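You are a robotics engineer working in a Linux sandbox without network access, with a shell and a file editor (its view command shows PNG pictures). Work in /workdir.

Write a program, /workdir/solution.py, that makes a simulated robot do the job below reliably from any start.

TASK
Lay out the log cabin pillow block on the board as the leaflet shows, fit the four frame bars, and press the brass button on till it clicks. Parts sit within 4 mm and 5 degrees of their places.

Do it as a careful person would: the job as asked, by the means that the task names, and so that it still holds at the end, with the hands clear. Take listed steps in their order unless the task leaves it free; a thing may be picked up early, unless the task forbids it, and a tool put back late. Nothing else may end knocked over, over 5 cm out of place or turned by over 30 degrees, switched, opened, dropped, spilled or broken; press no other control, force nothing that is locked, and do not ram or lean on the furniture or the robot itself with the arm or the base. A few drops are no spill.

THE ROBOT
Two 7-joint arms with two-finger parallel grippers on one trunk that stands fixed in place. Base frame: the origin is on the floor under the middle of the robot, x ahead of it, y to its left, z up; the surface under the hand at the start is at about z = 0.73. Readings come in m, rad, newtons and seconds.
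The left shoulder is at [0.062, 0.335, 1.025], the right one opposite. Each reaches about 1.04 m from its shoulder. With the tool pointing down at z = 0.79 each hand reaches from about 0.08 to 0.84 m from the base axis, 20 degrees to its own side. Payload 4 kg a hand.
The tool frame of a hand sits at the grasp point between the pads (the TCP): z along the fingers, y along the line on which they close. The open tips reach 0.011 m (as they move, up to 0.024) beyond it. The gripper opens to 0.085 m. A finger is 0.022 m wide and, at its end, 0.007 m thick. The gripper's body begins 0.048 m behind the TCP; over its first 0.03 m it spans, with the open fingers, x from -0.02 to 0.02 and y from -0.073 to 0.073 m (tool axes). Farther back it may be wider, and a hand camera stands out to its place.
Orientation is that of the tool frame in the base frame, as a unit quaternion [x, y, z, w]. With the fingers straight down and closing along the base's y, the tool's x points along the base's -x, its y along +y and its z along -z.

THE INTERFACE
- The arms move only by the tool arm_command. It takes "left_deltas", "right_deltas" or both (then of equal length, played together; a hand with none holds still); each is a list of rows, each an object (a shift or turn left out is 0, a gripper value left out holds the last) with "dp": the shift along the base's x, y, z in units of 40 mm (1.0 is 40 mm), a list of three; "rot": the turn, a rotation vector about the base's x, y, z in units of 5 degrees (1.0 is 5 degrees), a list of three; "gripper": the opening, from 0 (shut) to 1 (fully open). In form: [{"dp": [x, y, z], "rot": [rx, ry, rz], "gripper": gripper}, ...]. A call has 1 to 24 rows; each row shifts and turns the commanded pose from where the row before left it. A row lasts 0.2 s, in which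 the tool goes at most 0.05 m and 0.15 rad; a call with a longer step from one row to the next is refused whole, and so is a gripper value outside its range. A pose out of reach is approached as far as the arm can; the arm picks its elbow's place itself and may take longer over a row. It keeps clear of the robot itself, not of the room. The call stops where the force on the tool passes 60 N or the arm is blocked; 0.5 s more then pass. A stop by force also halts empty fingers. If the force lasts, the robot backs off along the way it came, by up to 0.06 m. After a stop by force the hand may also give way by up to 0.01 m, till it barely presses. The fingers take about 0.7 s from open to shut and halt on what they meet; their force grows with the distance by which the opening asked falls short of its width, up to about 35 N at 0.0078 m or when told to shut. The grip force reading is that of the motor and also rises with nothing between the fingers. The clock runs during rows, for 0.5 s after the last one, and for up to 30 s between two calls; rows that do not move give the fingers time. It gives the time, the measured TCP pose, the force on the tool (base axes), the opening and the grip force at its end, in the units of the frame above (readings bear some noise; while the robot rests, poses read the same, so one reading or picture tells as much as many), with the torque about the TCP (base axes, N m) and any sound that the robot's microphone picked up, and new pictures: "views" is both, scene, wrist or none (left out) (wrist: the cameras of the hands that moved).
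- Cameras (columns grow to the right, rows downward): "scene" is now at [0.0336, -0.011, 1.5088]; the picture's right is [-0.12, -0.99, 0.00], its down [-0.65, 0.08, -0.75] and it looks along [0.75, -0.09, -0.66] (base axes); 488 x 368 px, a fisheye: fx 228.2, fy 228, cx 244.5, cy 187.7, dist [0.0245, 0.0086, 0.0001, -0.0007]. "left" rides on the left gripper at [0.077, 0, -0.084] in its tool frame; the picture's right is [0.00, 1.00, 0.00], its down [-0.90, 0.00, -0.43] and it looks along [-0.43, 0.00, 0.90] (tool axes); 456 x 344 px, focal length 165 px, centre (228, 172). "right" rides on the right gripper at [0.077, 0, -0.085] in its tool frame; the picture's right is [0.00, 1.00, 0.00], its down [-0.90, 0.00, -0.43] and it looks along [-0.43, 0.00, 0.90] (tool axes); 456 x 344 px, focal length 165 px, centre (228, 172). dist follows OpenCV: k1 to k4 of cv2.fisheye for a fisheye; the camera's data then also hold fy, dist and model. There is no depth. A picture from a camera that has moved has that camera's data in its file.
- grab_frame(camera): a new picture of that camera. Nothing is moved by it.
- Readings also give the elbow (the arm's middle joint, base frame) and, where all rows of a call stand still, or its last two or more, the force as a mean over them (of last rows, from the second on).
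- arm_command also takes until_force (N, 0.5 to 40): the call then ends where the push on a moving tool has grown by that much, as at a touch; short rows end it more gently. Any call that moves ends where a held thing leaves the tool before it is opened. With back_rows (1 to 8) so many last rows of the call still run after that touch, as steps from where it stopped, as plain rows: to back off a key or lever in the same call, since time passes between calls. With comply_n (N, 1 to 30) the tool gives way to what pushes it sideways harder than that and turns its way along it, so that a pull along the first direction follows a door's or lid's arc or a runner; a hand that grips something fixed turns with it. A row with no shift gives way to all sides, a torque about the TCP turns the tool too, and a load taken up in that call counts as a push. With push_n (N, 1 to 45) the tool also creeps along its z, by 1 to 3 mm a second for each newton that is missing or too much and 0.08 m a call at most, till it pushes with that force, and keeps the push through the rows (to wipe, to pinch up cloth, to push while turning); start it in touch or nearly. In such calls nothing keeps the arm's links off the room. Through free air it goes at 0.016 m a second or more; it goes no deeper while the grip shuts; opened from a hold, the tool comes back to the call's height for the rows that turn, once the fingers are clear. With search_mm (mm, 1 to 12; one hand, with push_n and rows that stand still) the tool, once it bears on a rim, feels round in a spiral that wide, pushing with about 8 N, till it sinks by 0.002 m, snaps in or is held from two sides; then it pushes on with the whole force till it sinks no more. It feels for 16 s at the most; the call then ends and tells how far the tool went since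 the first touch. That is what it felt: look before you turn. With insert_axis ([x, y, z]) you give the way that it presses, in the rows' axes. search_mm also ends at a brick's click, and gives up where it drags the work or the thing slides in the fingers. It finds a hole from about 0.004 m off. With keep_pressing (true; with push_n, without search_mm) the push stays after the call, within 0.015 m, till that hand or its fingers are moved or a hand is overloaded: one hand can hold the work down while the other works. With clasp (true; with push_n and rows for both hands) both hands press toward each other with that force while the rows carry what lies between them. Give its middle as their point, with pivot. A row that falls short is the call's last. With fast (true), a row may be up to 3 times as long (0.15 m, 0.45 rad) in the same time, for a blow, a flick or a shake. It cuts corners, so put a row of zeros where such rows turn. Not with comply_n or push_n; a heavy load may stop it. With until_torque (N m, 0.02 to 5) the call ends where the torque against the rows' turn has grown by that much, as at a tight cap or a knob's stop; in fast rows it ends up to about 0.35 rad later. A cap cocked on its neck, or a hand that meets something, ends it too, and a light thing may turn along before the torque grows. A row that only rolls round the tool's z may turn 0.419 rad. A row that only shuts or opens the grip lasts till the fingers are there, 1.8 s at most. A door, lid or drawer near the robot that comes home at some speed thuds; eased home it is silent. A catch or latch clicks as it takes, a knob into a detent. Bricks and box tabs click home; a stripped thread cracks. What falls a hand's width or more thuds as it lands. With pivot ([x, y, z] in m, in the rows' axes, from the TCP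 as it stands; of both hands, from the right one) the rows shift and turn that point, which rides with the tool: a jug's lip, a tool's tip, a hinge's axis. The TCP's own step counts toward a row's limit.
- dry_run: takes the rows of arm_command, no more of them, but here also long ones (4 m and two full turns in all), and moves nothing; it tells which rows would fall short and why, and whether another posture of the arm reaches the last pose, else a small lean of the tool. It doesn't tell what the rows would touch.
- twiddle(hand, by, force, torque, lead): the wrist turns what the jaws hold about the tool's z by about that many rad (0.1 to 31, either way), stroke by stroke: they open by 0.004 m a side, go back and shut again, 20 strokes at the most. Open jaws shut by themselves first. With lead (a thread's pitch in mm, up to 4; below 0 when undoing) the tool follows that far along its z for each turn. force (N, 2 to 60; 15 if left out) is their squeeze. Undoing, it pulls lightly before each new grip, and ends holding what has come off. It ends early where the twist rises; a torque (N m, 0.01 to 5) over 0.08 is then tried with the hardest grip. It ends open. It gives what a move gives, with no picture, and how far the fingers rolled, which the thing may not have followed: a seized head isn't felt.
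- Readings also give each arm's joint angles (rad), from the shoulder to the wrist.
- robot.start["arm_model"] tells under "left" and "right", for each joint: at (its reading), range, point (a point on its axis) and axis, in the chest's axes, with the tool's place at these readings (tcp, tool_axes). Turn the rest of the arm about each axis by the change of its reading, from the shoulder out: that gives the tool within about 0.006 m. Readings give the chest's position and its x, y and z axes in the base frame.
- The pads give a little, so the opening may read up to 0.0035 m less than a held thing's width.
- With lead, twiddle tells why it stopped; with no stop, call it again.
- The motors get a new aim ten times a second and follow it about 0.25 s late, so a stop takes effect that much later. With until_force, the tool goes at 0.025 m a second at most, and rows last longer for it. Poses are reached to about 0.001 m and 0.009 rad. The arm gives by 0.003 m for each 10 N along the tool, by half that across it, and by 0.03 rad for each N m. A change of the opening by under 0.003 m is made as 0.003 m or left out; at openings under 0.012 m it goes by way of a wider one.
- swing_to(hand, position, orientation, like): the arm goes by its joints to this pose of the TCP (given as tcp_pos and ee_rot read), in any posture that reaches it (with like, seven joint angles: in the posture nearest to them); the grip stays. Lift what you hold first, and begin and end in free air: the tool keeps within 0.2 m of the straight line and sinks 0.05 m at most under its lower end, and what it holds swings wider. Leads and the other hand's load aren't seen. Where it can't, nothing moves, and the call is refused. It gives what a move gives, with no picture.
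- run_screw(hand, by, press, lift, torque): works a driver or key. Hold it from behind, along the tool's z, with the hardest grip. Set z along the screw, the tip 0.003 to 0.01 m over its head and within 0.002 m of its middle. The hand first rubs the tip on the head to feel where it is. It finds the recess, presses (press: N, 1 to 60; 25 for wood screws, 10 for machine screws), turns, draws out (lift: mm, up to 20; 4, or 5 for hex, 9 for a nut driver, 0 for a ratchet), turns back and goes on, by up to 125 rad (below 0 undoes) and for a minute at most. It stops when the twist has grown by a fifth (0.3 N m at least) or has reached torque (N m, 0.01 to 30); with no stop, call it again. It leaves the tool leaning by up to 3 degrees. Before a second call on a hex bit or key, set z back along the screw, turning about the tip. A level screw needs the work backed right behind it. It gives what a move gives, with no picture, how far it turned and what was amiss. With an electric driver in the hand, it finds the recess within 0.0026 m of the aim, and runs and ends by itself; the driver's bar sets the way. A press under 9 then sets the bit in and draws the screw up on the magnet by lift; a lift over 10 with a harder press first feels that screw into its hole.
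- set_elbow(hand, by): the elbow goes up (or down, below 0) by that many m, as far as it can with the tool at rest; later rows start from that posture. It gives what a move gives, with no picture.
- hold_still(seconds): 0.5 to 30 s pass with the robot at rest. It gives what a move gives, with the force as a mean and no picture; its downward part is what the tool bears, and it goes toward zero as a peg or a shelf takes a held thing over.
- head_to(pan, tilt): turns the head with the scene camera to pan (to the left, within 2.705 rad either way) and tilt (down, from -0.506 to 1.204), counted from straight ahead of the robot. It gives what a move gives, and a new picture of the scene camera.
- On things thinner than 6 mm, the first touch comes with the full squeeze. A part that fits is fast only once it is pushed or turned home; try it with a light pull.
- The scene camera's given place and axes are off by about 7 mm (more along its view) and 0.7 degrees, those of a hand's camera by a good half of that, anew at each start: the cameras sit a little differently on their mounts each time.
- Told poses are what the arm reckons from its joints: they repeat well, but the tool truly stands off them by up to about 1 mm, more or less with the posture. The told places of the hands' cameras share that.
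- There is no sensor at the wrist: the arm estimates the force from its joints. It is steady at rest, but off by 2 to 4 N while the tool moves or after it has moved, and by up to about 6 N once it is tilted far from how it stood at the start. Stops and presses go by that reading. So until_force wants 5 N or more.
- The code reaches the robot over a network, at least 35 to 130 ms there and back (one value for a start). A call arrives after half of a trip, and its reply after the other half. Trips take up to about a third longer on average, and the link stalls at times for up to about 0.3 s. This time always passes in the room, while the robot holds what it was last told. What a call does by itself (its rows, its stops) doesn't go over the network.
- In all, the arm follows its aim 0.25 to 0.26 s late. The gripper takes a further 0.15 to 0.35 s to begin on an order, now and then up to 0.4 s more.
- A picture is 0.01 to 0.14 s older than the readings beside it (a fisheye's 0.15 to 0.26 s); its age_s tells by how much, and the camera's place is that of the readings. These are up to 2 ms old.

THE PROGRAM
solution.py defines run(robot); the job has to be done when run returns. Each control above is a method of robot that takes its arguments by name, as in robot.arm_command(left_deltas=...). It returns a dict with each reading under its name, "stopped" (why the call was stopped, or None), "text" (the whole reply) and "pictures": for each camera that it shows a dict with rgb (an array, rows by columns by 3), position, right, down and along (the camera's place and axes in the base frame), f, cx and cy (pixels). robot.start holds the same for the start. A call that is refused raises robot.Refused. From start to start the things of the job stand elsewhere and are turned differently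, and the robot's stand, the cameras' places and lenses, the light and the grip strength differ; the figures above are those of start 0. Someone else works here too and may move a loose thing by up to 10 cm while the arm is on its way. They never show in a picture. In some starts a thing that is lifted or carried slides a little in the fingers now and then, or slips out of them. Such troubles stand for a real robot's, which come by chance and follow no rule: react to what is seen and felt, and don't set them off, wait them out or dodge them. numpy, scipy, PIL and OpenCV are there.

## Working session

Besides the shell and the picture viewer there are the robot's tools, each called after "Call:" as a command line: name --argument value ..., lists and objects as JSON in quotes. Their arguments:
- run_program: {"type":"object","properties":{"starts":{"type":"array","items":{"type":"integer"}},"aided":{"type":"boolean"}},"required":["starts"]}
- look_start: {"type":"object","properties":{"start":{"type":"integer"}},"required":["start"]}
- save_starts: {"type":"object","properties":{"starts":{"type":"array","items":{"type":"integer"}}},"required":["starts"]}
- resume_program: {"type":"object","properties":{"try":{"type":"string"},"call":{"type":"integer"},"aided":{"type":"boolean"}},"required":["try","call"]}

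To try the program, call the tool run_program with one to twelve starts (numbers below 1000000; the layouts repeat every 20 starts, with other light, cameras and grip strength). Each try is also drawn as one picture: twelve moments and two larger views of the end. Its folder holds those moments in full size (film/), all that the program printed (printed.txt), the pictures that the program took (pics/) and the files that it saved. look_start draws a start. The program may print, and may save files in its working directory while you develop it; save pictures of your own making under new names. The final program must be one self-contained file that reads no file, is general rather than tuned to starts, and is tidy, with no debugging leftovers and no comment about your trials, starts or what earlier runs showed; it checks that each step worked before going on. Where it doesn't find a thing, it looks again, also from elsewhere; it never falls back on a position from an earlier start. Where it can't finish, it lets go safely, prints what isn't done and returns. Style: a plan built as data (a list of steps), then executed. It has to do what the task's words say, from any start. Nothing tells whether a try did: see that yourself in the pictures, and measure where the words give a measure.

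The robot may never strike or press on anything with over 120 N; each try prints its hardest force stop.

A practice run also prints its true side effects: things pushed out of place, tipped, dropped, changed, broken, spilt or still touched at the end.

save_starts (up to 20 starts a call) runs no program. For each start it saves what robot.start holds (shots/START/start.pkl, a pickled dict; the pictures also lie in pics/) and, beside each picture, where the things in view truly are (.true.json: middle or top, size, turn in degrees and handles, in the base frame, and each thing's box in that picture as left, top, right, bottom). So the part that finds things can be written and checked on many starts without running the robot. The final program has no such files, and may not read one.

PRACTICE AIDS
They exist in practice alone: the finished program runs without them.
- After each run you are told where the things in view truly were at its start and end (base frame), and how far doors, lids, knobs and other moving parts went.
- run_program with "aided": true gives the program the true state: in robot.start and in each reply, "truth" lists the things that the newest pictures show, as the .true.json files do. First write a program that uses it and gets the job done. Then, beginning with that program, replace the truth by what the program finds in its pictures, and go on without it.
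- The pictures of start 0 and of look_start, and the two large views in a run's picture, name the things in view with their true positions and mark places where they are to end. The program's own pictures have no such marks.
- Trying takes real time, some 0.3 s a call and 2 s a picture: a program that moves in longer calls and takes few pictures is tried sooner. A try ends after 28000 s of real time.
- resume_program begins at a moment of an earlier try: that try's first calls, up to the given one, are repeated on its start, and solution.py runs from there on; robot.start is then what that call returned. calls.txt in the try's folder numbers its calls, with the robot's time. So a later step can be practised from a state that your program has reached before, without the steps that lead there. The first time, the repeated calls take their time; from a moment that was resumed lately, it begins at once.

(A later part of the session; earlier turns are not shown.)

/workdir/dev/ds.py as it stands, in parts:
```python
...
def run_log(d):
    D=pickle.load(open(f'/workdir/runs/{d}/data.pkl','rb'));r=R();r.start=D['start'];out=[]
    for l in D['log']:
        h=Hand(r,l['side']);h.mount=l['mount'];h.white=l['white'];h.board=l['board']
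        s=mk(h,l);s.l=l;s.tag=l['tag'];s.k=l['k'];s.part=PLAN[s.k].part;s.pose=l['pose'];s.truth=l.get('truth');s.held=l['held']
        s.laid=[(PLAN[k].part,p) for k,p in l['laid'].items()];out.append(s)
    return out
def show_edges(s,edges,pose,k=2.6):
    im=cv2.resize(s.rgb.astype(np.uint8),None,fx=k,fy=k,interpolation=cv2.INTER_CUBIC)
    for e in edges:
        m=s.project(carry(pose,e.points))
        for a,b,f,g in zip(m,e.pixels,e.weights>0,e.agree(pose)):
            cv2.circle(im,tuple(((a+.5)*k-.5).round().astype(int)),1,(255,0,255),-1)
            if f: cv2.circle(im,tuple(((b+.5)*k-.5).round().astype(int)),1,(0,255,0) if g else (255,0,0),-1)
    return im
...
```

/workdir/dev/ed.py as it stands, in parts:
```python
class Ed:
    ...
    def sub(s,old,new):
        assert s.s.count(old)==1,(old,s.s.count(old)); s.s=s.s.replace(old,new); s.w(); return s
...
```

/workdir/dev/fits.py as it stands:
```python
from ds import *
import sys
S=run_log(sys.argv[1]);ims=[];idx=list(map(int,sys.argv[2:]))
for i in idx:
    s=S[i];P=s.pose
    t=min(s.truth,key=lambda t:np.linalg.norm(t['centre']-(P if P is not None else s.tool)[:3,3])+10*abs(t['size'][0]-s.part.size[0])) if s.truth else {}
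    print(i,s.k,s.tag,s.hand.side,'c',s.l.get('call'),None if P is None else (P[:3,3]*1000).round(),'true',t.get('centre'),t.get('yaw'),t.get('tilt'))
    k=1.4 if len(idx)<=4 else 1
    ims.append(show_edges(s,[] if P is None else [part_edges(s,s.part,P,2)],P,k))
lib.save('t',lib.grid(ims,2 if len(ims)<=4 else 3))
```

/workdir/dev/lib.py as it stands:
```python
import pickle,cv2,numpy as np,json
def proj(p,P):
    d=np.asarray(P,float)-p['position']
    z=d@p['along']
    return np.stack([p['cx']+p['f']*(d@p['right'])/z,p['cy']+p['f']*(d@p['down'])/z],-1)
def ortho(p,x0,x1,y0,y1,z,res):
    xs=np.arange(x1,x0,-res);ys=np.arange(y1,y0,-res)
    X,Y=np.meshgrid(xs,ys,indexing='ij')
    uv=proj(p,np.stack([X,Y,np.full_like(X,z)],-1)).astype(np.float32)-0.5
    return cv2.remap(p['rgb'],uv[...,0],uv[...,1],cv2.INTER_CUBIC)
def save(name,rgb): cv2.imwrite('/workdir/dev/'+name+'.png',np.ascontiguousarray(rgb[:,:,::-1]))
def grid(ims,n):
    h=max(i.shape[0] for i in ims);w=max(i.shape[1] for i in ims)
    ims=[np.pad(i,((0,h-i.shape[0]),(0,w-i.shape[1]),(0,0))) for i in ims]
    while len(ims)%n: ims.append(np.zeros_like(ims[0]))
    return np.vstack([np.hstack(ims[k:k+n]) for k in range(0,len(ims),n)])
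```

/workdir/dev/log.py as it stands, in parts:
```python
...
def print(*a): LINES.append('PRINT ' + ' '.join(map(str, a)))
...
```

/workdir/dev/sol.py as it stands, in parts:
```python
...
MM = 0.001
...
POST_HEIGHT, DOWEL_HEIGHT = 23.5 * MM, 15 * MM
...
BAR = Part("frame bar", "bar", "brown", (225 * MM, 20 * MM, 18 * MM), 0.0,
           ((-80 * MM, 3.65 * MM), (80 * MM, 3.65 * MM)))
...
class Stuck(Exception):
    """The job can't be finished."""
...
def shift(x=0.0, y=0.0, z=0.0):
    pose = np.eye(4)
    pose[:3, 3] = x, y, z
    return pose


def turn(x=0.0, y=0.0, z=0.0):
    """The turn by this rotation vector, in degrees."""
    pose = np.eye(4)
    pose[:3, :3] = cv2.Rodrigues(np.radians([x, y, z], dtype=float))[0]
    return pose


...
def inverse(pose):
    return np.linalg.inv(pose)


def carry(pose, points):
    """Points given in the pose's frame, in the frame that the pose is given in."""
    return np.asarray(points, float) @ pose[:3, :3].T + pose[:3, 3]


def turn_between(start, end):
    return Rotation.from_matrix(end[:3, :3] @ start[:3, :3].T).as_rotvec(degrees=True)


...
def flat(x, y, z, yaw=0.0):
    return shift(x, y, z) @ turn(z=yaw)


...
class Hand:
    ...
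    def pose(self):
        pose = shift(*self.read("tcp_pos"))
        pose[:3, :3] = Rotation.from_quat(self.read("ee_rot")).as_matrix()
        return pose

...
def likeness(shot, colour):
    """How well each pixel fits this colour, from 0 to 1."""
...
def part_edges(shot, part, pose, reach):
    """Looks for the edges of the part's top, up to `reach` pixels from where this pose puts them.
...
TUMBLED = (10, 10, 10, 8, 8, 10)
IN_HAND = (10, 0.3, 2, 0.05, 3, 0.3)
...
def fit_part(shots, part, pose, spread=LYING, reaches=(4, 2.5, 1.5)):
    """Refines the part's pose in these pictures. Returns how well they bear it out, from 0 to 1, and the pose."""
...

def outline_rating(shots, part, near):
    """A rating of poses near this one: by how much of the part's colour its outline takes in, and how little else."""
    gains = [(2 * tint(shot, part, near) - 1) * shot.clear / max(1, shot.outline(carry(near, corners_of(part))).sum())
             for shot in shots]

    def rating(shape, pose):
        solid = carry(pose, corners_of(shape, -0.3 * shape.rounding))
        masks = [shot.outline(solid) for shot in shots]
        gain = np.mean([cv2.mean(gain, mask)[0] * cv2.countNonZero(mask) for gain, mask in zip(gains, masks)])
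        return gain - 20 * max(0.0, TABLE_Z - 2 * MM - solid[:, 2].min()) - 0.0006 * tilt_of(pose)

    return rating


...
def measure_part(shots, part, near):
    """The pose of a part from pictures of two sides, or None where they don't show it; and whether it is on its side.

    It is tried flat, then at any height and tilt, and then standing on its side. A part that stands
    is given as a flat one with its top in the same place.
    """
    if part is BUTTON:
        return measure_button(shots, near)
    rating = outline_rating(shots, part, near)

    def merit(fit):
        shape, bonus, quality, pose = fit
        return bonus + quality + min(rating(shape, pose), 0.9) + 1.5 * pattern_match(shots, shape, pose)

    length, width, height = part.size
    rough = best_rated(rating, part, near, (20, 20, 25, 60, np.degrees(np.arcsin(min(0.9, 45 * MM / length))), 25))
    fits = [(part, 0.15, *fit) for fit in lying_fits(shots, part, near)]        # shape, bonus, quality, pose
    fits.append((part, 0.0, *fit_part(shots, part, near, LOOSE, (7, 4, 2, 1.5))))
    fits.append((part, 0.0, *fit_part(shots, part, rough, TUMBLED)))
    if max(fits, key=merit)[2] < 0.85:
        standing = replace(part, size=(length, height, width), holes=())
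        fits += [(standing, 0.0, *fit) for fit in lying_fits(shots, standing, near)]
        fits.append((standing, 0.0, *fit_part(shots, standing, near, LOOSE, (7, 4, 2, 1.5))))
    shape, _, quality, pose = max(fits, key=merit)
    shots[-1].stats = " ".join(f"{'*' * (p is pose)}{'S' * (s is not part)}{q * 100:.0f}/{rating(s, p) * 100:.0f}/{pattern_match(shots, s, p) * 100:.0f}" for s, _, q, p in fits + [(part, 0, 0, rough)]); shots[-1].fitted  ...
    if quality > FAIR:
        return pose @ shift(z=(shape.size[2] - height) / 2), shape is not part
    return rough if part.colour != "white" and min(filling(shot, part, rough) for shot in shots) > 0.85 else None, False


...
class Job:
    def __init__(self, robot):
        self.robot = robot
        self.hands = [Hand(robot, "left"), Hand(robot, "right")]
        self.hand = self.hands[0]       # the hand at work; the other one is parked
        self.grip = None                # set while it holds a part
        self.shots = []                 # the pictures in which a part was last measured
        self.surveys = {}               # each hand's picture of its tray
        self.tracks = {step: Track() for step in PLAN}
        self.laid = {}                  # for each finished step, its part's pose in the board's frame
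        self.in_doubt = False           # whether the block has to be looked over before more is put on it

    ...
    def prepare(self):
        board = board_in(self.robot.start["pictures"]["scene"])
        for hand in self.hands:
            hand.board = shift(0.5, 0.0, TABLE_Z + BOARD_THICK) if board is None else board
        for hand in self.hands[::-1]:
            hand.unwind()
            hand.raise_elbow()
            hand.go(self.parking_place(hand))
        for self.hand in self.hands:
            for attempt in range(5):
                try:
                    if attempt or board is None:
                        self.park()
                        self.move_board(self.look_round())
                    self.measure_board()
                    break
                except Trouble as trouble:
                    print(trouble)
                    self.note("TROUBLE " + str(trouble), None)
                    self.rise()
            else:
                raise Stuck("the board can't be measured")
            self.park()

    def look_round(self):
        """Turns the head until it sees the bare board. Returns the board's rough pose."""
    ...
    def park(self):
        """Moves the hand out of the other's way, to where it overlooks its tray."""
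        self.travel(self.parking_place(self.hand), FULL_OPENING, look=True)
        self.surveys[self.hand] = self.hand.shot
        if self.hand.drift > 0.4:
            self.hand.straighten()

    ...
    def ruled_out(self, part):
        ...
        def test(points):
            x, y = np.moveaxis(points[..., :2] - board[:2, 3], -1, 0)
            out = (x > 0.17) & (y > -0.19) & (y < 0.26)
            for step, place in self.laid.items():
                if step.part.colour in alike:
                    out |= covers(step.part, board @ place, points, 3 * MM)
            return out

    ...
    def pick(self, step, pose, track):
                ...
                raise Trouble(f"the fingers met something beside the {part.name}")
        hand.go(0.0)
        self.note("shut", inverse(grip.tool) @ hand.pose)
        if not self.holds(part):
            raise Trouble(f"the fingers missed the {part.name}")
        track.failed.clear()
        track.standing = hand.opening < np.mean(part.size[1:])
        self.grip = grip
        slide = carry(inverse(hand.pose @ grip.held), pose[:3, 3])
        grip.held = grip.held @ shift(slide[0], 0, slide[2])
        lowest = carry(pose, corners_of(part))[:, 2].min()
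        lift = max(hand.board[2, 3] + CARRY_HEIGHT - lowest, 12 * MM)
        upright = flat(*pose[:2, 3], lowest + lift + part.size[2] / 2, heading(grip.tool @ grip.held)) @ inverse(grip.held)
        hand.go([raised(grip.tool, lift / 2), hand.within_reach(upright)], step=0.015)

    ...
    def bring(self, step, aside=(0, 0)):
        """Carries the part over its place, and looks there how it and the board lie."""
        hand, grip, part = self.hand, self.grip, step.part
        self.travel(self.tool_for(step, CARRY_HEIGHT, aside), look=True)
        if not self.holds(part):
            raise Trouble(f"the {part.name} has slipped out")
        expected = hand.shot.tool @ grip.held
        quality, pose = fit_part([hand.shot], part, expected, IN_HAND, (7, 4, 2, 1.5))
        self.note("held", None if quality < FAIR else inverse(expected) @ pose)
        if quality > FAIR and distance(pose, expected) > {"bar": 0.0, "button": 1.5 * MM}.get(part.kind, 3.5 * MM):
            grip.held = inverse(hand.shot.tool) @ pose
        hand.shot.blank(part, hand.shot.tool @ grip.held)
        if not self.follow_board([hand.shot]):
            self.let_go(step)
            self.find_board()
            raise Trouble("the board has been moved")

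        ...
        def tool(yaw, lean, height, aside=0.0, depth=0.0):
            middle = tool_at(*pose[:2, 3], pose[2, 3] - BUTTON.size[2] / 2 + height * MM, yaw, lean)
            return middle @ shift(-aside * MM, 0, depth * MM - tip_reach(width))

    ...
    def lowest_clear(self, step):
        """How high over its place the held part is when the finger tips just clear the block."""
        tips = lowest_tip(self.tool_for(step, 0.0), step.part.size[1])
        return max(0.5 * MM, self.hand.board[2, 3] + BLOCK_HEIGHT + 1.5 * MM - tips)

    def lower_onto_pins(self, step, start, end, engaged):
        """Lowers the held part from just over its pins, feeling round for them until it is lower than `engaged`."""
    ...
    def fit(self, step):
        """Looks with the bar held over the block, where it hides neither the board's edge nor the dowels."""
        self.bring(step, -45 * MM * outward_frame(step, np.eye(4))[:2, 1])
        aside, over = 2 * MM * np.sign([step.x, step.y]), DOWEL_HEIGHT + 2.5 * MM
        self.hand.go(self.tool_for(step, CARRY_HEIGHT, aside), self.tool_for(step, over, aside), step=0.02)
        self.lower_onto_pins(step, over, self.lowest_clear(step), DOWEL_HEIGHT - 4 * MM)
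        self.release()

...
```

```bash
cd /workdir/dev; cat > lk.py <<'E'
from ds import *
import sys
ims=[]
for a in sys.argv[1:]:
    r,i=a.split(':');s=run_log(r)[int(i)]
    im=show_edges(s,[] if s.pose is None else [part_edges(s,s.part,s.pose,2)],s.pose,1)
    ims+= [im,np.dstack([(likeness(s,s.part.colour)*255).astype(np.uint8)]*3)]
    print(a,s.hand.white.round())
lib.save('t',lib.grid(ims,4))
E
python3 lk.py 040_start223:179 040_start223:180 040_start223:183 040_start223:184 040_start222:169 040_start222:170; grep -E "^14 " ../runs/040_start222/notes.txt | cut -c1-150 | head -50
```

```text
040_start223:179 [203. 195. 185.]
040_start223:180 [203. 195. 185.]
040_start223:183 [222. 210. 198.]
040_start223:184 [222. 210. 198.]
040_start222:169 [211. 214. 194.]
040_start222:170 [211. 214. 194.]
14 r t1117 c444 view   None ((0.59), 0.98) #165
14 r t1117 c444 sought [739.3, -281.0, 746.1] yaw 90.0 pitch 0.0 ((0.59), 0.98) #165
14 r t1120 c445 loose  [739.1, -279.4, 739.2] yaw 90.2 pitch -0.0 *97/75/95 59/70/80 18/28/-4 97/74/95 97/75/95 0/77/94 #166
14 r t1120 c445 found  [739.1, -279.4, 739.2] yaw 90.2 pitch -0.0 *97/75/95 59/70/80 18/28/-4 97/74/95 97/75/95 0/77/94 #166
14 r t1120 c445 crowd 0.00 [0.0, -0.0, 24.9] [-180.0, -0.0, -0.0] *97/75/95 59/70/80 18/28/-4 97/74/95 97/75/95 0/77/94 #166
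14 r t1125 c448 shut   [0.0, 0.5, -0.0] [0.0, -0.2, -0.2] ('None', [-0.7, -1.4, 0.1], 0.0201)
14 r t1133 c454 TROUBLE INJECTED at 0.47 None ('None', [0.0, 0.0, -1.7], 0.0)
14 r t1136 c455 view   None ((0.3), 0.44) #167
14 r t1136 c455 moved  [629.3, -202.7, 746.1] yaw 66.0 pitch 0.0 ((0.3), 0.44) #167
14 r t1138 c456 view   None ((0.29), 1.0) #168
14 r t1138 c456 moved  [667.3, -246.7, 765.1] yaw 96.0 pitch 0.0 ((0.29), 1.0) #168
14 r t1142 c457 view   None ((0.39), 0.82) #169
14 r t1142 c457 sought [665.3, -246.7, 765.1] yaw 96.0 pitch 0.0 ((0.39), 0.82) #169
14 r t1145 c458 loose  [669.7, -226.4, 752.8] yaw 90.3 pitch 1.1 43/39/39 44/39/66 28/48/30 *50/52/67 40/71/54 S43/31/56 S41/37/73 S27/48/32 S50/63/33
14 r t1145 c458 found  [669.7, -226.4, 752.8] yaw 90.3 pitch 1.1 43/39/39 44/39/66 28/48/30 *50/52/67 40/71/54 S43/31/56 S41/37/73 S27/48/32 S50/63/33
14 r t1190 c468 view   None ((0.39), 0.93) #180
14 r t1190 c468 sought [667.7, -246.4, 765.1] yaw 96.0 pitch 0.0 ((0.39), 0.93) #180
14 r t1194 c469 loose  [670.0, -256.8, 749.1] yaw 90.1 pitch 1.7 45/41/46 50/48/70 26/45/61 49/53/63 44/76/62 S43/36/62 S35/36/78 S26/55/56 *S69/60/72
14 r t1194 c469 found  [670.0, -256.8, 749.1] yaw 90.1 pitch 1.7 45/41/46 50/48/70 26/45/61 49/53/63 44/76/62 S43/36/62 S35/36/78 S26/55/56 *S69/60/72
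14 r t1194 c469 crowd 0.00 [0.0, -0.0, 24.9] [-180.0, -0.0, -0.0] 45/41/46 50/48/70 26/45/61 49/53/63 44/76/62 S43/36/62 S35/36/78 S26/55/56 *S69/60/7
14 r t1199 c472 shut   [0.9, -0.6, -0.4] [-0.1, -0.0, -0.1] ('None', [0.8, -0.4, 0.2], 0.0201)
14 r t1212 c480 view   [502.4, -262.9, 746.1] yaw 88.2 pitch 0.0 ((0.61), 0.95) #182
14 r t1212 c480 sought [503.3, -279.3, 746.1] yaw 87.0 pitch 0.0 ((0.61), 0.95) #182
14 r t1216 c481 loose  [502.7, -259.1, 746.1] yaw 88.2 pitch -0.0 46/54/71 *92/52/95 22/27/13 93/51/95 61/55/91 0/56/77 #183
14 r t1216 c481 found  [502.7, -259.1, 746.1] yaw 88.2 pitch -0.0 46/54/71 *92/52/95 22/27/13 93/51/95 61/55/91 0/56/77 #183
14 r t1216 c481 crowd 0.00 [0.0, -0.0, 24.9] [-180.0, -0.0, -0.0] 46/54/71 *92/52/95 22/27/13 93/51/95 61/55/91 0/56/77 #183
14 r t1220 c484 shut   [0.2, -0.9, -0.0] [0.2, 0.0, -0.0] ('None', [-0.1, -0.4, 1.3], 0.0201)
14 r t1221 c485 TROUBLE the right arm stopped: stopped in row 4 (right hand): the held thing left the tool; the commanded pose is now the measured one
14 r t1225 c487 view   [502.6, -259.6, 750.1] yaw 87.1 pitch 0.0 ((0.9), 0.96) #184
14 r t1228 c488 loose  [501.9, -259.5, 746.2] yaw 87.0 pitch -0.0 58/54/78 *92/51/96 21/27/24 91/51/96 79/51/95 0/56/82 #185
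14 r t1228 c488 found  [501.9, -259.5, 746.2] yaw 87.0 pitch -0.0 58/54/78 *92/51/96 21/27/24 91/51/96 79/51/95 0/56/82 #185
14 r t1228 c488 crowd 0.00 [0.0, -0.0, 24.9] [-180.0, -0.0, -0.0] 58/54/78 *92/51/96 21/27/24 91/51/96 79/51/95 0/56/82 #185
14 r t1232 c491 shut   [-0.1, -0.5, 0.6] [0.1, -0.1, 0.1] ('None', [1.4, -0.1, 0.4], 0.0201)
14 r t1237 c493 held   [0.2, 0.2, 1.4] [-0.0, -0.9, 0.1] ((0.88), 0.88) #186
14 r t1237 c493 board  [0.5, 0.3, 0.0] [0.0, -0.0, -0.0] ((0.72), (236.0)) #186
14 r t1243 c498 low    [0.1, -0.2, 9.2] [-0.0, -0.1, -0.2] ('None', [1.2, 0.2, -0.2], 0.0201)
14 r t1248 c501 board  [-0.2, -0.1, -0.0] [-0.0, -0.0, -0.0] ((0.83), (396.0)) #187
14 r t1248 c501 view   [496.7, -76.1, 751.1] yaw -2.3 pitch -0.0 ((0.89), 0.88) #187
14 r t1251 c502 loose  [496.6, -76.4, 751.2] yaw -2.2 pitch -0.0 *87/84/94 42/58/13 91/83/94 91/83/94 0/84/91 #188
14 r t1251 c502 found  [496.6, -76.4, 751.2] yaw -2.2 pitch -0.0 *87/84/94 42/58/13 91/83/94 91/83/94 0/84/91 #188
14 r t1251 c502 board  [0.1, -0.0, 0.0] [-0.0, -0.0, 0.0] ((0.79), (699.0)) #188
14 r t1251 c502 seat   [0.0, -0.1, 0.0] [0.0, 0.0, -0.4] ((0.79), (699.0)) #188
```

View /workdir/dev/t.png

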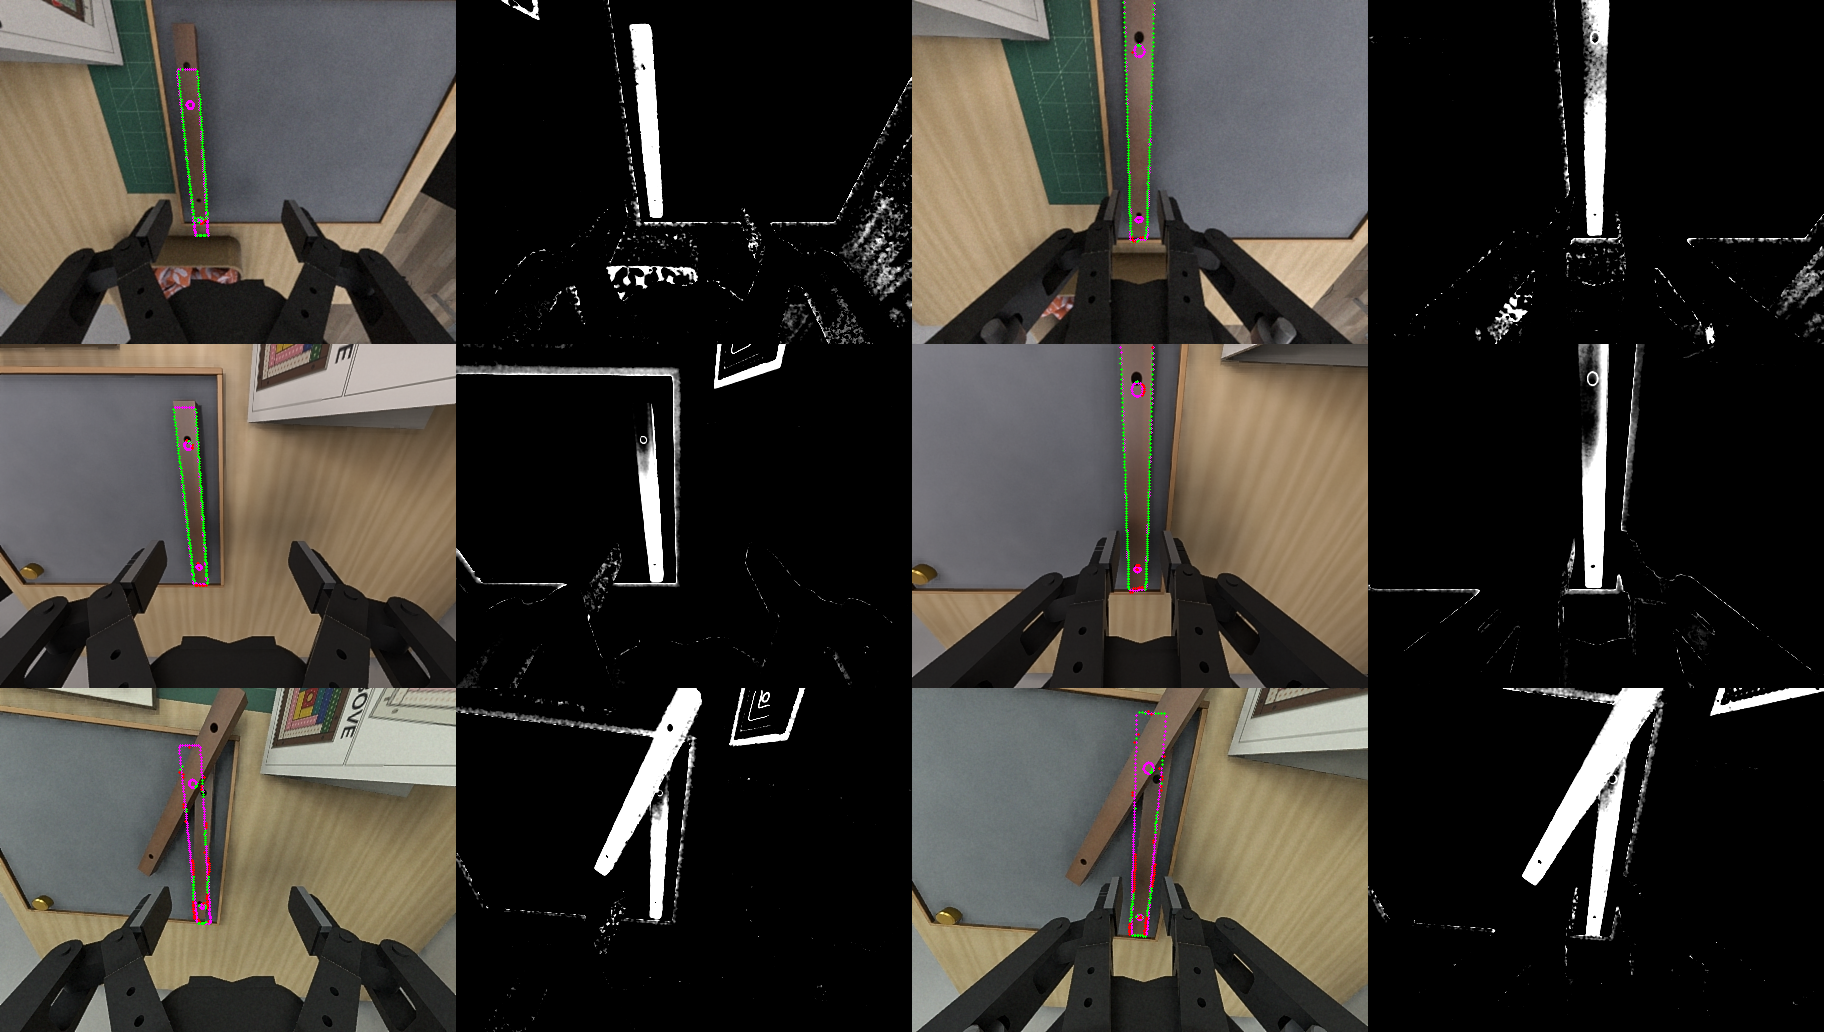

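```bash
cd /workdir; grep -E "^1[3-6] . .* held +None" runs/0{2[3-9],3?,40}_start*/notes.txt | sed 's/runs.//; s/.notes.txt//' | cut -c1-150; echo; grep -E "^1[3-6] . .* low " runs/0{2[3-9],3?,40}_start*/notes.txt | awk -F'[][]' '{split($2,a,","); if (a[3]+0>9.15) print}' | cut -d/ -f2 | uniq -c; echo;  grep -E "^1[3-6] . .* (low|held) " runs/040_start226/notes.txt | cut -c1-130 | tail -32; echo; grep -E "^ ?[0-9]+ . .* held +None" runs/0{2[3-9],3?,40}_start*/notes.txt | grep -vE ":1[3-6] " | sed 's/runs.//; s/.notes.txt//' | cut -c1-100
```

```text
040_start223:15 l t1253 c498 held   None ((0.37), 0.84) #181
040_start226:16 r t1478 c621 held   None ((0.5), 0.96) #222
040_start226:16 r t1647 c690 held   None ((0.55), 0.98) #244
040_start229:15 l t1408 c569 held   None ((0.57), 0.89) #213

      1 023_start10
      1 024_start111
      1 024_start112
      1 024_start114
      4 026_start118
    130 027_start210
      2 027_start212
      2 028_start211
      1 028_start213
      2 040_start222
      1 040_start223
      9 040_start226

13 l t1328 c552 held   [0.2, -0.2, 0.1] [0.0, 0.6, 0.1] ((0.94), 0.89) #203
13 l t1334 c557 low    [0.8, -0.4, 6.6] [-0.1, -0.2, -0.1] ('None', [0.9, -2.9, -1.5], 0.02)
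14 r t1367 c570 held   [0.3, -0.1, 0.2] [-0.0, -0.3, 0.2] ((0.97), 0.97) #208
14 r t1373 c574 low    [-0.7, 0.4, 8.3] [-0.2, 0.2, -0.2] ('None', [0.7, -0.6, 0.1], 0.02)
15 l t1402 c586 TROUBLE the left arm stopped: stopped in row 4 (left hand): the held thing left the tool; the commanded pose is no
15 l t1415 c593 TROUBLE the left arm stopped: stopped in row 4 (left hand): the held thing left the tool; the commanded pose is no
15 l t1434 c602 held   [0.4, -0.2, -0.9] [0.0, 0.3, 0.0] ((0.81), 0.83) #217
15 l t1441 c608 low    [0.2, -0.1, 6.5] [-0.3, -0.3, -0.3] ('None', [1.0, -0.6, -1.3], 0.02)
16 r t1478 c621 held   None ((0.5), 0.96) #222
16 r t1486 c627 low    [0.6, 0.4, 13.9] [0.3, -0.4, -0.0] ('None', [-1.7, -2.9, 8.8], 0.0211)
16 r t1491 c632 low    [2.5, -0.5, 12.9] [-0.1, 0.0, 0.1] ('None', [-2.6, -2.6, 8.4], 0.0211)
16 r t1497 c637 low    [-1.3, 0.3, 13.6] [0.1, -0.1, -0.0] ('None', [-1.6, -3.6, 9.3], 0.0211)
16 r t1500 c640 low    [0.5, 1.6, 13.5] [0.1, -0.1, -0.0] ('None', [-1.6, -3.8, 7.6], 0.0209)
16 r t1504 c643 low    [0.9, -1.3, 11.8] [0.1, -0.2, -0.2] ('None', [1.3, -2.1, 4.6], 0.0209)
16 r t1508 c646 low    [2.9, -0.2, 12.9] [0.1, -0.3, 0.1] ('None', [-2.9, -4.4, 7.9], 0.0209)
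16 r t1513 c651 low    [-2.5, 0.1, 13.1] [0.2, -0.2, 0.1] ('None', [0.6, -2.5, 8.1], 0.0209)
16 r t1647 c690 held   None ((0.55), 0.98) #244
16 r t1651 c693 low    [-0.0, 0.6, 14.4] [-0.1, 0.1, 0.1] ('None', [-1.1, -4.2, 10.0], 0.0211)
16 r t1656 c698 low    [1.8, 0.3, 13.4] [-0.0, -0.1, -0.4] ('None', [-2.9, -3.2, 8.3], 0.0209)
16 r t1661 c702 low    [0.3, -0.9, 9.0] [0.2, -0.0, 0.1] ('None', [3.4, -2.0, 2.1], 0.0209)

023_start10: 1 l t122 c46 held   None ((0.88), 0.54) #9
023_start13: 9 r t429 c167 held   None ((0.93), 0.53) #49
024_start112:17 r t845 c361 held   None ((0.62), 0.07) #113
026_start115:17 r t790 c326 held   None ((0.58), 0.97) #108
026_start117: 1 l t127 c48 held   None ((0.87), 0.5) #9
026_start118: 1 l t142 c54 held   None ((0.9), 0.53) #9
026_start119:17 r t962 c377 held   None ((0.59), 0.72) #125
027_start211:10 l t831 c344 held   None ((0.54), 0.63) #118
027_start212:10 l t637 c262 held   None ((0.59), 0.73) #86
028_start213: 9 r t495 c210 held   None ((0.99), 0.54) #60
028_start213:17 r t1217 c522 held   None ((0.54), 0.79) #170
028_start213:17 r t1532 c726 held   None ((0.5), 0.82) #200
040_start223:10 l t983 c390 held   None ((0.7), 0.47) #143
040_start226: 1 l t184 c77 held   None ((1.0), 0.49) #18
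```

```bash
cd /workdir/dev; python3 fits.py 040_start226 221 222 243 244; cp t.png t2.png; python3 fits.py 040_start229 212 213; grep -E "^15 " ../runs/040_start229/notes.txt | cut -c1-170 | tail -14;  grep -E "^16 " ../runs/040_start226/notes.txt | cut -c1-170 | head -8
```

```text
221 16 loose right c 615 [ 829. -285.  739.] true [0.545, -0.056, 0.751] -177.0 0
222 16 held right c 621 [517. 125. 782.] true [0.642, 0.072, 0.751] -87.0 0
243 16 loose right c 684 [ 830. -284.  739.] true [0.546, -0.056, 0.751] -178.0 0
244 16 held right c 690 [519. 124. 783.] true [0.644, 0.072, 0.751] -88.0 0
212 15 loose left c 564 [467. 247. 757.] true [0.467, 0.247, 0.757] -88.0 6
213 15 held left c 569 [381.  43. 784.] true [0.381, 0.042, 0.785] -90.0 0
15 l t1395 c563 sought [463.0, 249.4, 746.0] yaw 90.0 pitch 0.0 ((0.57), 1.0) #211
15 l t1398 c564 loose  [467.0, 247.3, 757.1] yaw 92.1 pitch -6.0 32/62/16 54/71/38 43/71/33 99/82/84 *99/83/84 0/86/78 #212
15 l t1398 c564 found  [467.0, 247.3, 757.1] yaw 92.1 pitch -6.0 32/62/16 54/71/38 43/71/33 99/82/84 *99/83/84 0/86/78 #212
15 l t1398 c564 crowd 0.00 [0.0, -0.0, 24.9] [-180.0, -0.0, -0.0] 32/62/16 54/71/38 43/71/33 99/82/84 *99/83/84 0/86/78 #212
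15 l t1403 c567 shut   [0.9, -0.5, 0.7] [0.1, -0.1, -0.3] ('None', [0.3, -1.0, 1.3], 0.02)
15 l t1408 c569 held   None ((0.57), 0.89) #213
15 l t1408 c569 board  [0.3, -0.4, -0.0] [0.0, 0.0, -0.0] ((0.74), (218.0)) #213
15 l t1415 c575 low    [-0.0, -0.1, 7.4] [0.1, -0.4, 0.1] ('None', [-2.2, 2.2, 0.7], 0.02)
15 l t1420 c578 board  [0.5, 0.9, -0.0] [-0.0, 0.0, 0.1] ((0.83), (570.0)) #214
15 l t1420 c578 view   [335.0, 43.5, 751.0] yaw 89.4 pitch -0.0 ((0.97), 0.99) #214
15 l t1423 c579 loose  [335.1, 43.7, 751.0] yaw 89.4 pitch -0.0 *88/81/92 43/59/-36 99/81/91 93/81/91 0/85/77 #215
15 l t1423 c579 found  [335.1, 43.7, 751.0] yaw 89.4 pitch -0.0 *88/81/92 43/59/-36 99/81/91 93/81/91 0/85/77 #215
15 l t1423 c579 board  [-0.5, -0.3, 0.0] [-0.0, -0.0, -0.0] ((0.79), (875.0)) #215
15 l t1423 c579 seat   [-0.2, -0.1, -0.0] [-0.0, 0.0, 0.0] ((0.79), (875.0)) #215
16 r t1459 c614 view   None ((0.55), 0.99) #220
16 r t1459 c614 sought [826.0, -284.5, 745.6] yaw 93.0 pitch 0.0 ((0.55), 0.99) #220
16 r t1463 c615 loose  [829.4, -285.1, 738.5] yaw 92.6 pitch 0.0 *95/71/97 43/66/83 19/39/15 95/71/97 95/71/97 0/75/97 #221
16 r t1463 c615 found  [829.4, -285.1, 738.5] yaw 92.6 pitch 0.0 *95/71/97 43/66/83 19/39/15 95/71/97 95/71/97 0/75/97 #221
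16 r t1463 c615 crowd 0.12 [0.0, -0.0, 24.9] [-180.0, -0.0, -0.0] *95/71/97 43/66/83 19/39/15 95/71/97 95/71/97 0/75/97 #221
16 r t1468 c618 shut   [-0.0, -1.1, -0.5] [-0.1, 0.1, -0.1] ('None', [-0.3, -2.5, 0.2], 0.0211)
16 r t1478 c621 held   None ((0.5), 0.96) #222
16 r t1478 c621 board  [0.8, -1.9, 0.0] [-0.0, -0.0, -0.4] ((0.61), (265.0)) #222
```

View /workdir/dev/t2.png

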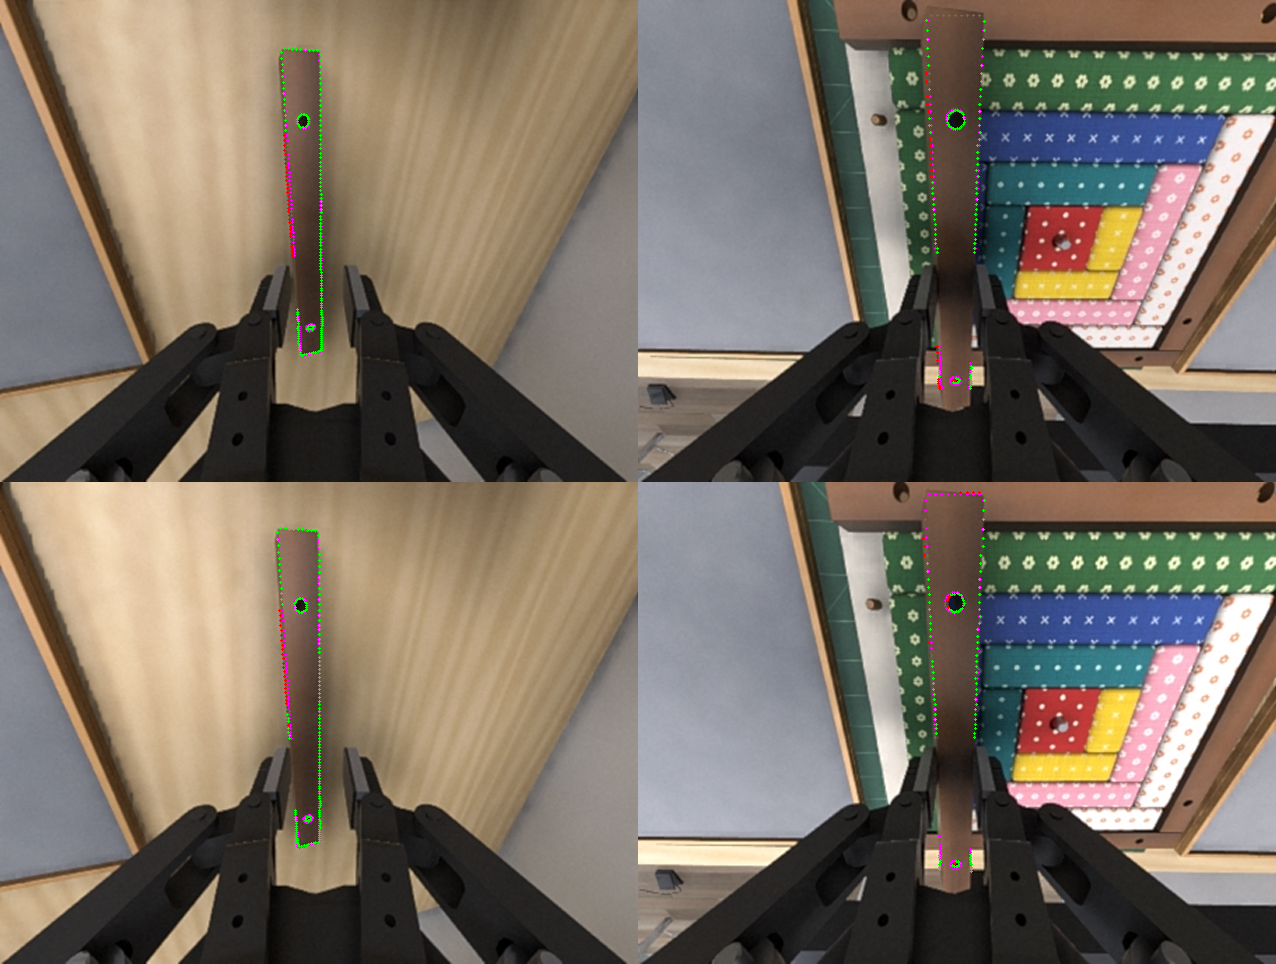

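View /workdir/dev/t.png

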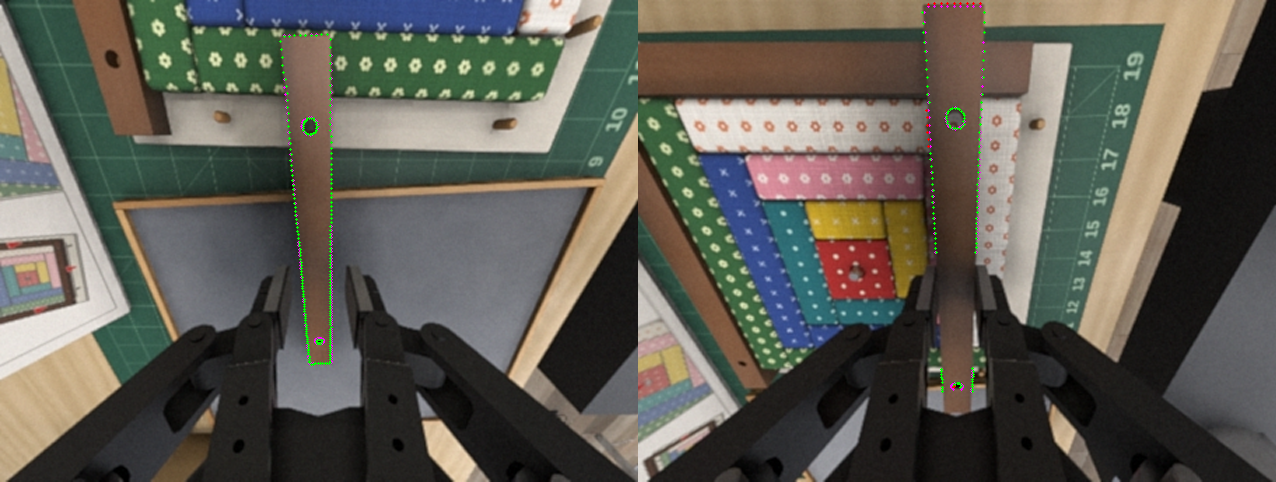

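```bash
cd /workdir; for k in "^1[3-6] " "^( [1-9]|1[0-2]) " "^ 0 " "^17 "; do grep -hE "$k. .* shut " runs/0{2[3-9],3?,40}_start*/notes.txt | sed -E 's/.*, ([0-9.]+)\).*/\1/' | sort -n | uniq -c | awk '{printf "%s:%s ", $2*1000, $1}'; echo; done; grep -E "^1[3-6] . .* shut .*0\.02(0[5-9]|1)" runs/0{2[3-9],3?,40}_start*/notes.txt | cut -c1-140; cat dev/ed.py
```

```text
18:30 18.1:1 18.5:7 19.9:14 20:81 20.1:26 20.8:1 20.9:1 21.1:1 21.3:1 21.6:1 
0:1 15.9:16 16:1 25.5:214 25.6:82 25.7:48 25.8:1 26:4 26.1:1 26.7:1 27.2:1 27.3:1 27.5:1 28:1 28.1:2 
47.5:13 47.6:19 47.7:2 
0:1 11.9:6 23.1:14 23.2:5 23.4:9 23.5:2 23.7:1 23.9:6 24:8 24.1:14 25.2:2 25.5:2 
runs/026_start118/notes.txt:16 r t777 c309 shut   [-0.5, 0.5, 0.1] [-0.1, 0.1, -0.1] ('None', [1.0, 0.1, 0.0], 0.0213)
runs/028_start211/notes.txt:14 r t1154 c478 shut   [0.7, 1.7, 0.3] [0.1, -0.1, -0.2] ('None', [2.2, -0.7, 2.8], 0.0209)
runs/040_start220/notes.txt:16 r t938 c379 shut   [-0.1, -0.3, -0.7] [0.0, -0.2, -0.1] ('None', [-2.0, -0.3, 1.9], 0.0208)
runs/040_start226/notes.txt:16 r t1468 c618 shut   [-0.0, -1.1, -0.5] [-0.1, 0.1, -0.1] ('None', [-0.3, -2.5, 0.2], 0.0211)
runs/040_start226/notes.txt:16 r t1636 c687 shut   [0.6, -0.7, 0.3] [0.1, 0.1, 0.0] ('None', [0.3, -2.2, -0.1], 0.0216)
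class Ed:
    def __init__(s,name):
        import glob; s.p=glob.glob(f'/workdir/src/{name}*')[0]; s.s=open(s.p).read()
    def sub(s,old,new):
        assert s.s.count(old)==1,(old,s.s.count(old)); s.s=s.s.replace(old,new); s.w(); return s
    def cut(s,a,b,new):
        assert s.s.count(a)==1,(a,s.s.count(a)); i=s.s.index(a); j=s.s.index(b,i+1) if b else len(s.s); s.s=s.s[:i]+new+s.s[j:]; s.w(); return s
    def w(s): open(s.p,'w').write(s.s)
```

```bash
cd /workdir/dev; cat > e.py <<'E'
from ed import Ed
Ed('60').sub('''def outline_rating(shots''','''def fit_along(shots, part, pose, *how):
    """As fit_part. A bar's edges tell little of where it is along its length, so one that fits badly is tried slid along."""
    quality, fitted = fit_part(shots, part, pose, *how)
    if part is not BAR or quality > 0.7:
        return quality, fitted
    slid = [fit_part(shots, part, pose @ shift(slide * MM), *how) for slide in (6, -6, 12, -12, 18, -18)]
    return max([(quality, fitted)] + [fit for fit in slid if fit[0] > 0.7], key=lambda fit: fit[0])


def outline_rating(shots''').sub('''    fits.append((part, 0.0, *fit_part(shots, part, rough, TUMBLED)))''','''    fits.append((part, 0.0, *fit_along(shots, part, rough, TUMBLED)))''')
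Ed('80').sub('''quality, pose = fit_part([hand.shot], part, expected, IN_HAND''','''quality, pose = fit_along([hand.shot], part, expected, IN_HAND''') \
.sub('''        self.in_doubt = False           # whether''','''        self.first_board = None         # where the board lay at first, in front of the leaflet
        self.in_doubt = False           # whether''') \
.sub('''                raise Stuck("the board can't be measured")
            self.park()
''','''                raise Stuck("the board can't be measured")
            self.park()
        self.first_board = self.hand.board if board is None else board
''').sub('''points[..., :2] - board[:2, 3], -1, 0)''','''points[..., :2] - self.first_board[:2, 3], -1, 0)''') \
.sub('''        slide = carry(inverse(hand.pose @ grip.held), pose[:3, 3])
''','''        if part is BAR and hand.opening > part.size[1] + 0.5 * MM:      # taken aslant, it hasn't turned to fit the pads
            grip.held = inverse(grip.tool) @ pose
        slide = carry(inverse(hand.pose @ grip.held), pose[:3, 3])
''').sub('''        self.lower_onto_pins(step, over, self.lowest_clear(step), DOWEL_HEIGHT - 4 * MM)
''','''        end = min(self.lowest_clear(step), DOWEL_HEIGHT - 5 * MM)
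        self.lower_onto_pins(step, over, end, end + 1.5 * MM)
''')
E
python3 e.py; cat ../src/[0-8]*.py > sol.py; cat > q.py <<'E'
from ds import *
import time
S=run_log('040_start223')
for a,near in ((179,flat(.5721,.3801,.746,90)),(183,flat(.5734,-.2758,.746,90))):
    t=time.time();p,st=measure_part(S[a:a+2],BAR,near);print((p[:3,3]*1000).round(1),st,S[a+1].stats,round(time.time()-t,1))
for r,i in (('040_start223',181),('040_start226',222),('040_start226',244),('040_start229',213)):
    s=run_log(r)[i];e=s.tool@s.held
    q,p=fit_along([s],BAR,e,IN_HAND,(7,4,2,1.5));d=inverse(e)@p;print(r,round(q,2),(d[:3,3]*1000).round(1),turn_between(np.eye(4),d).round(1))
    for roll in (-14,-7,7,14):
        e2=e@shift(z=.0045)@turn(x=roll)@shift(z=-.0045);print('   roll',roll,round(fit_part([s],BAR,e2,IN_HAND,(7,4,2,1.5))[0],2),end='')
    print()
E
python3 q.py; grep -n "TRAY_FLOOR\|first_board" ../src/80_job.py | head
```

```text
[570.3 349.9 744.9] False 44/56/67 52/54/45 31/49/1 52/52/45 *96/76/85 0/75/78 0.9
[ 570.3 -254.4  742.4] False 37/44/79 37/43/82 23/19/-10 39/41/68 *72/38/83 S16/46/80 S39/47/88 S15/25/-16 S62/44/82 0/49/82 1.1
040_start223 0.37 [ 2.  -0.1  1.3] [ 0.  -0.2  0. ]
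   roll -14 0.34   roll -7 0.32   roll 7 0.45   roll 14 0.42
040_start226 0.5 [ 0.  -0.3 -1.9] [ 0.   1.6 -0.4]
   roll -14 0.49   roll -7 0.47   roll 7 0.51   roll 14 0.6
040_start226 0.72 [ 1.4 -0.1 -0.4] [ 0.   1.5 -0.1]
   roll -14 0.65   roll -7 0.49   roll 7 0.58   roll 14 0.89
040_start229 0.73 [-0.1  0.1 -0.1] [-0.   0.9  0. ]
   roll -14 0.55   roll -7 0.56   roll 7 0.61   roll 14 0.64
52:        self.first_board = None         # where the board lay at first, in front of the leaflet
80:        self.first_board = self.hand.board if board is None else board
191:            x, y = np.moveaxis(points[..., :2] - self.first_board[:2, 3], -1, 0)
437:        floor = board[2, 3] - BOARD_THICK + TRAY_FLOOR
```

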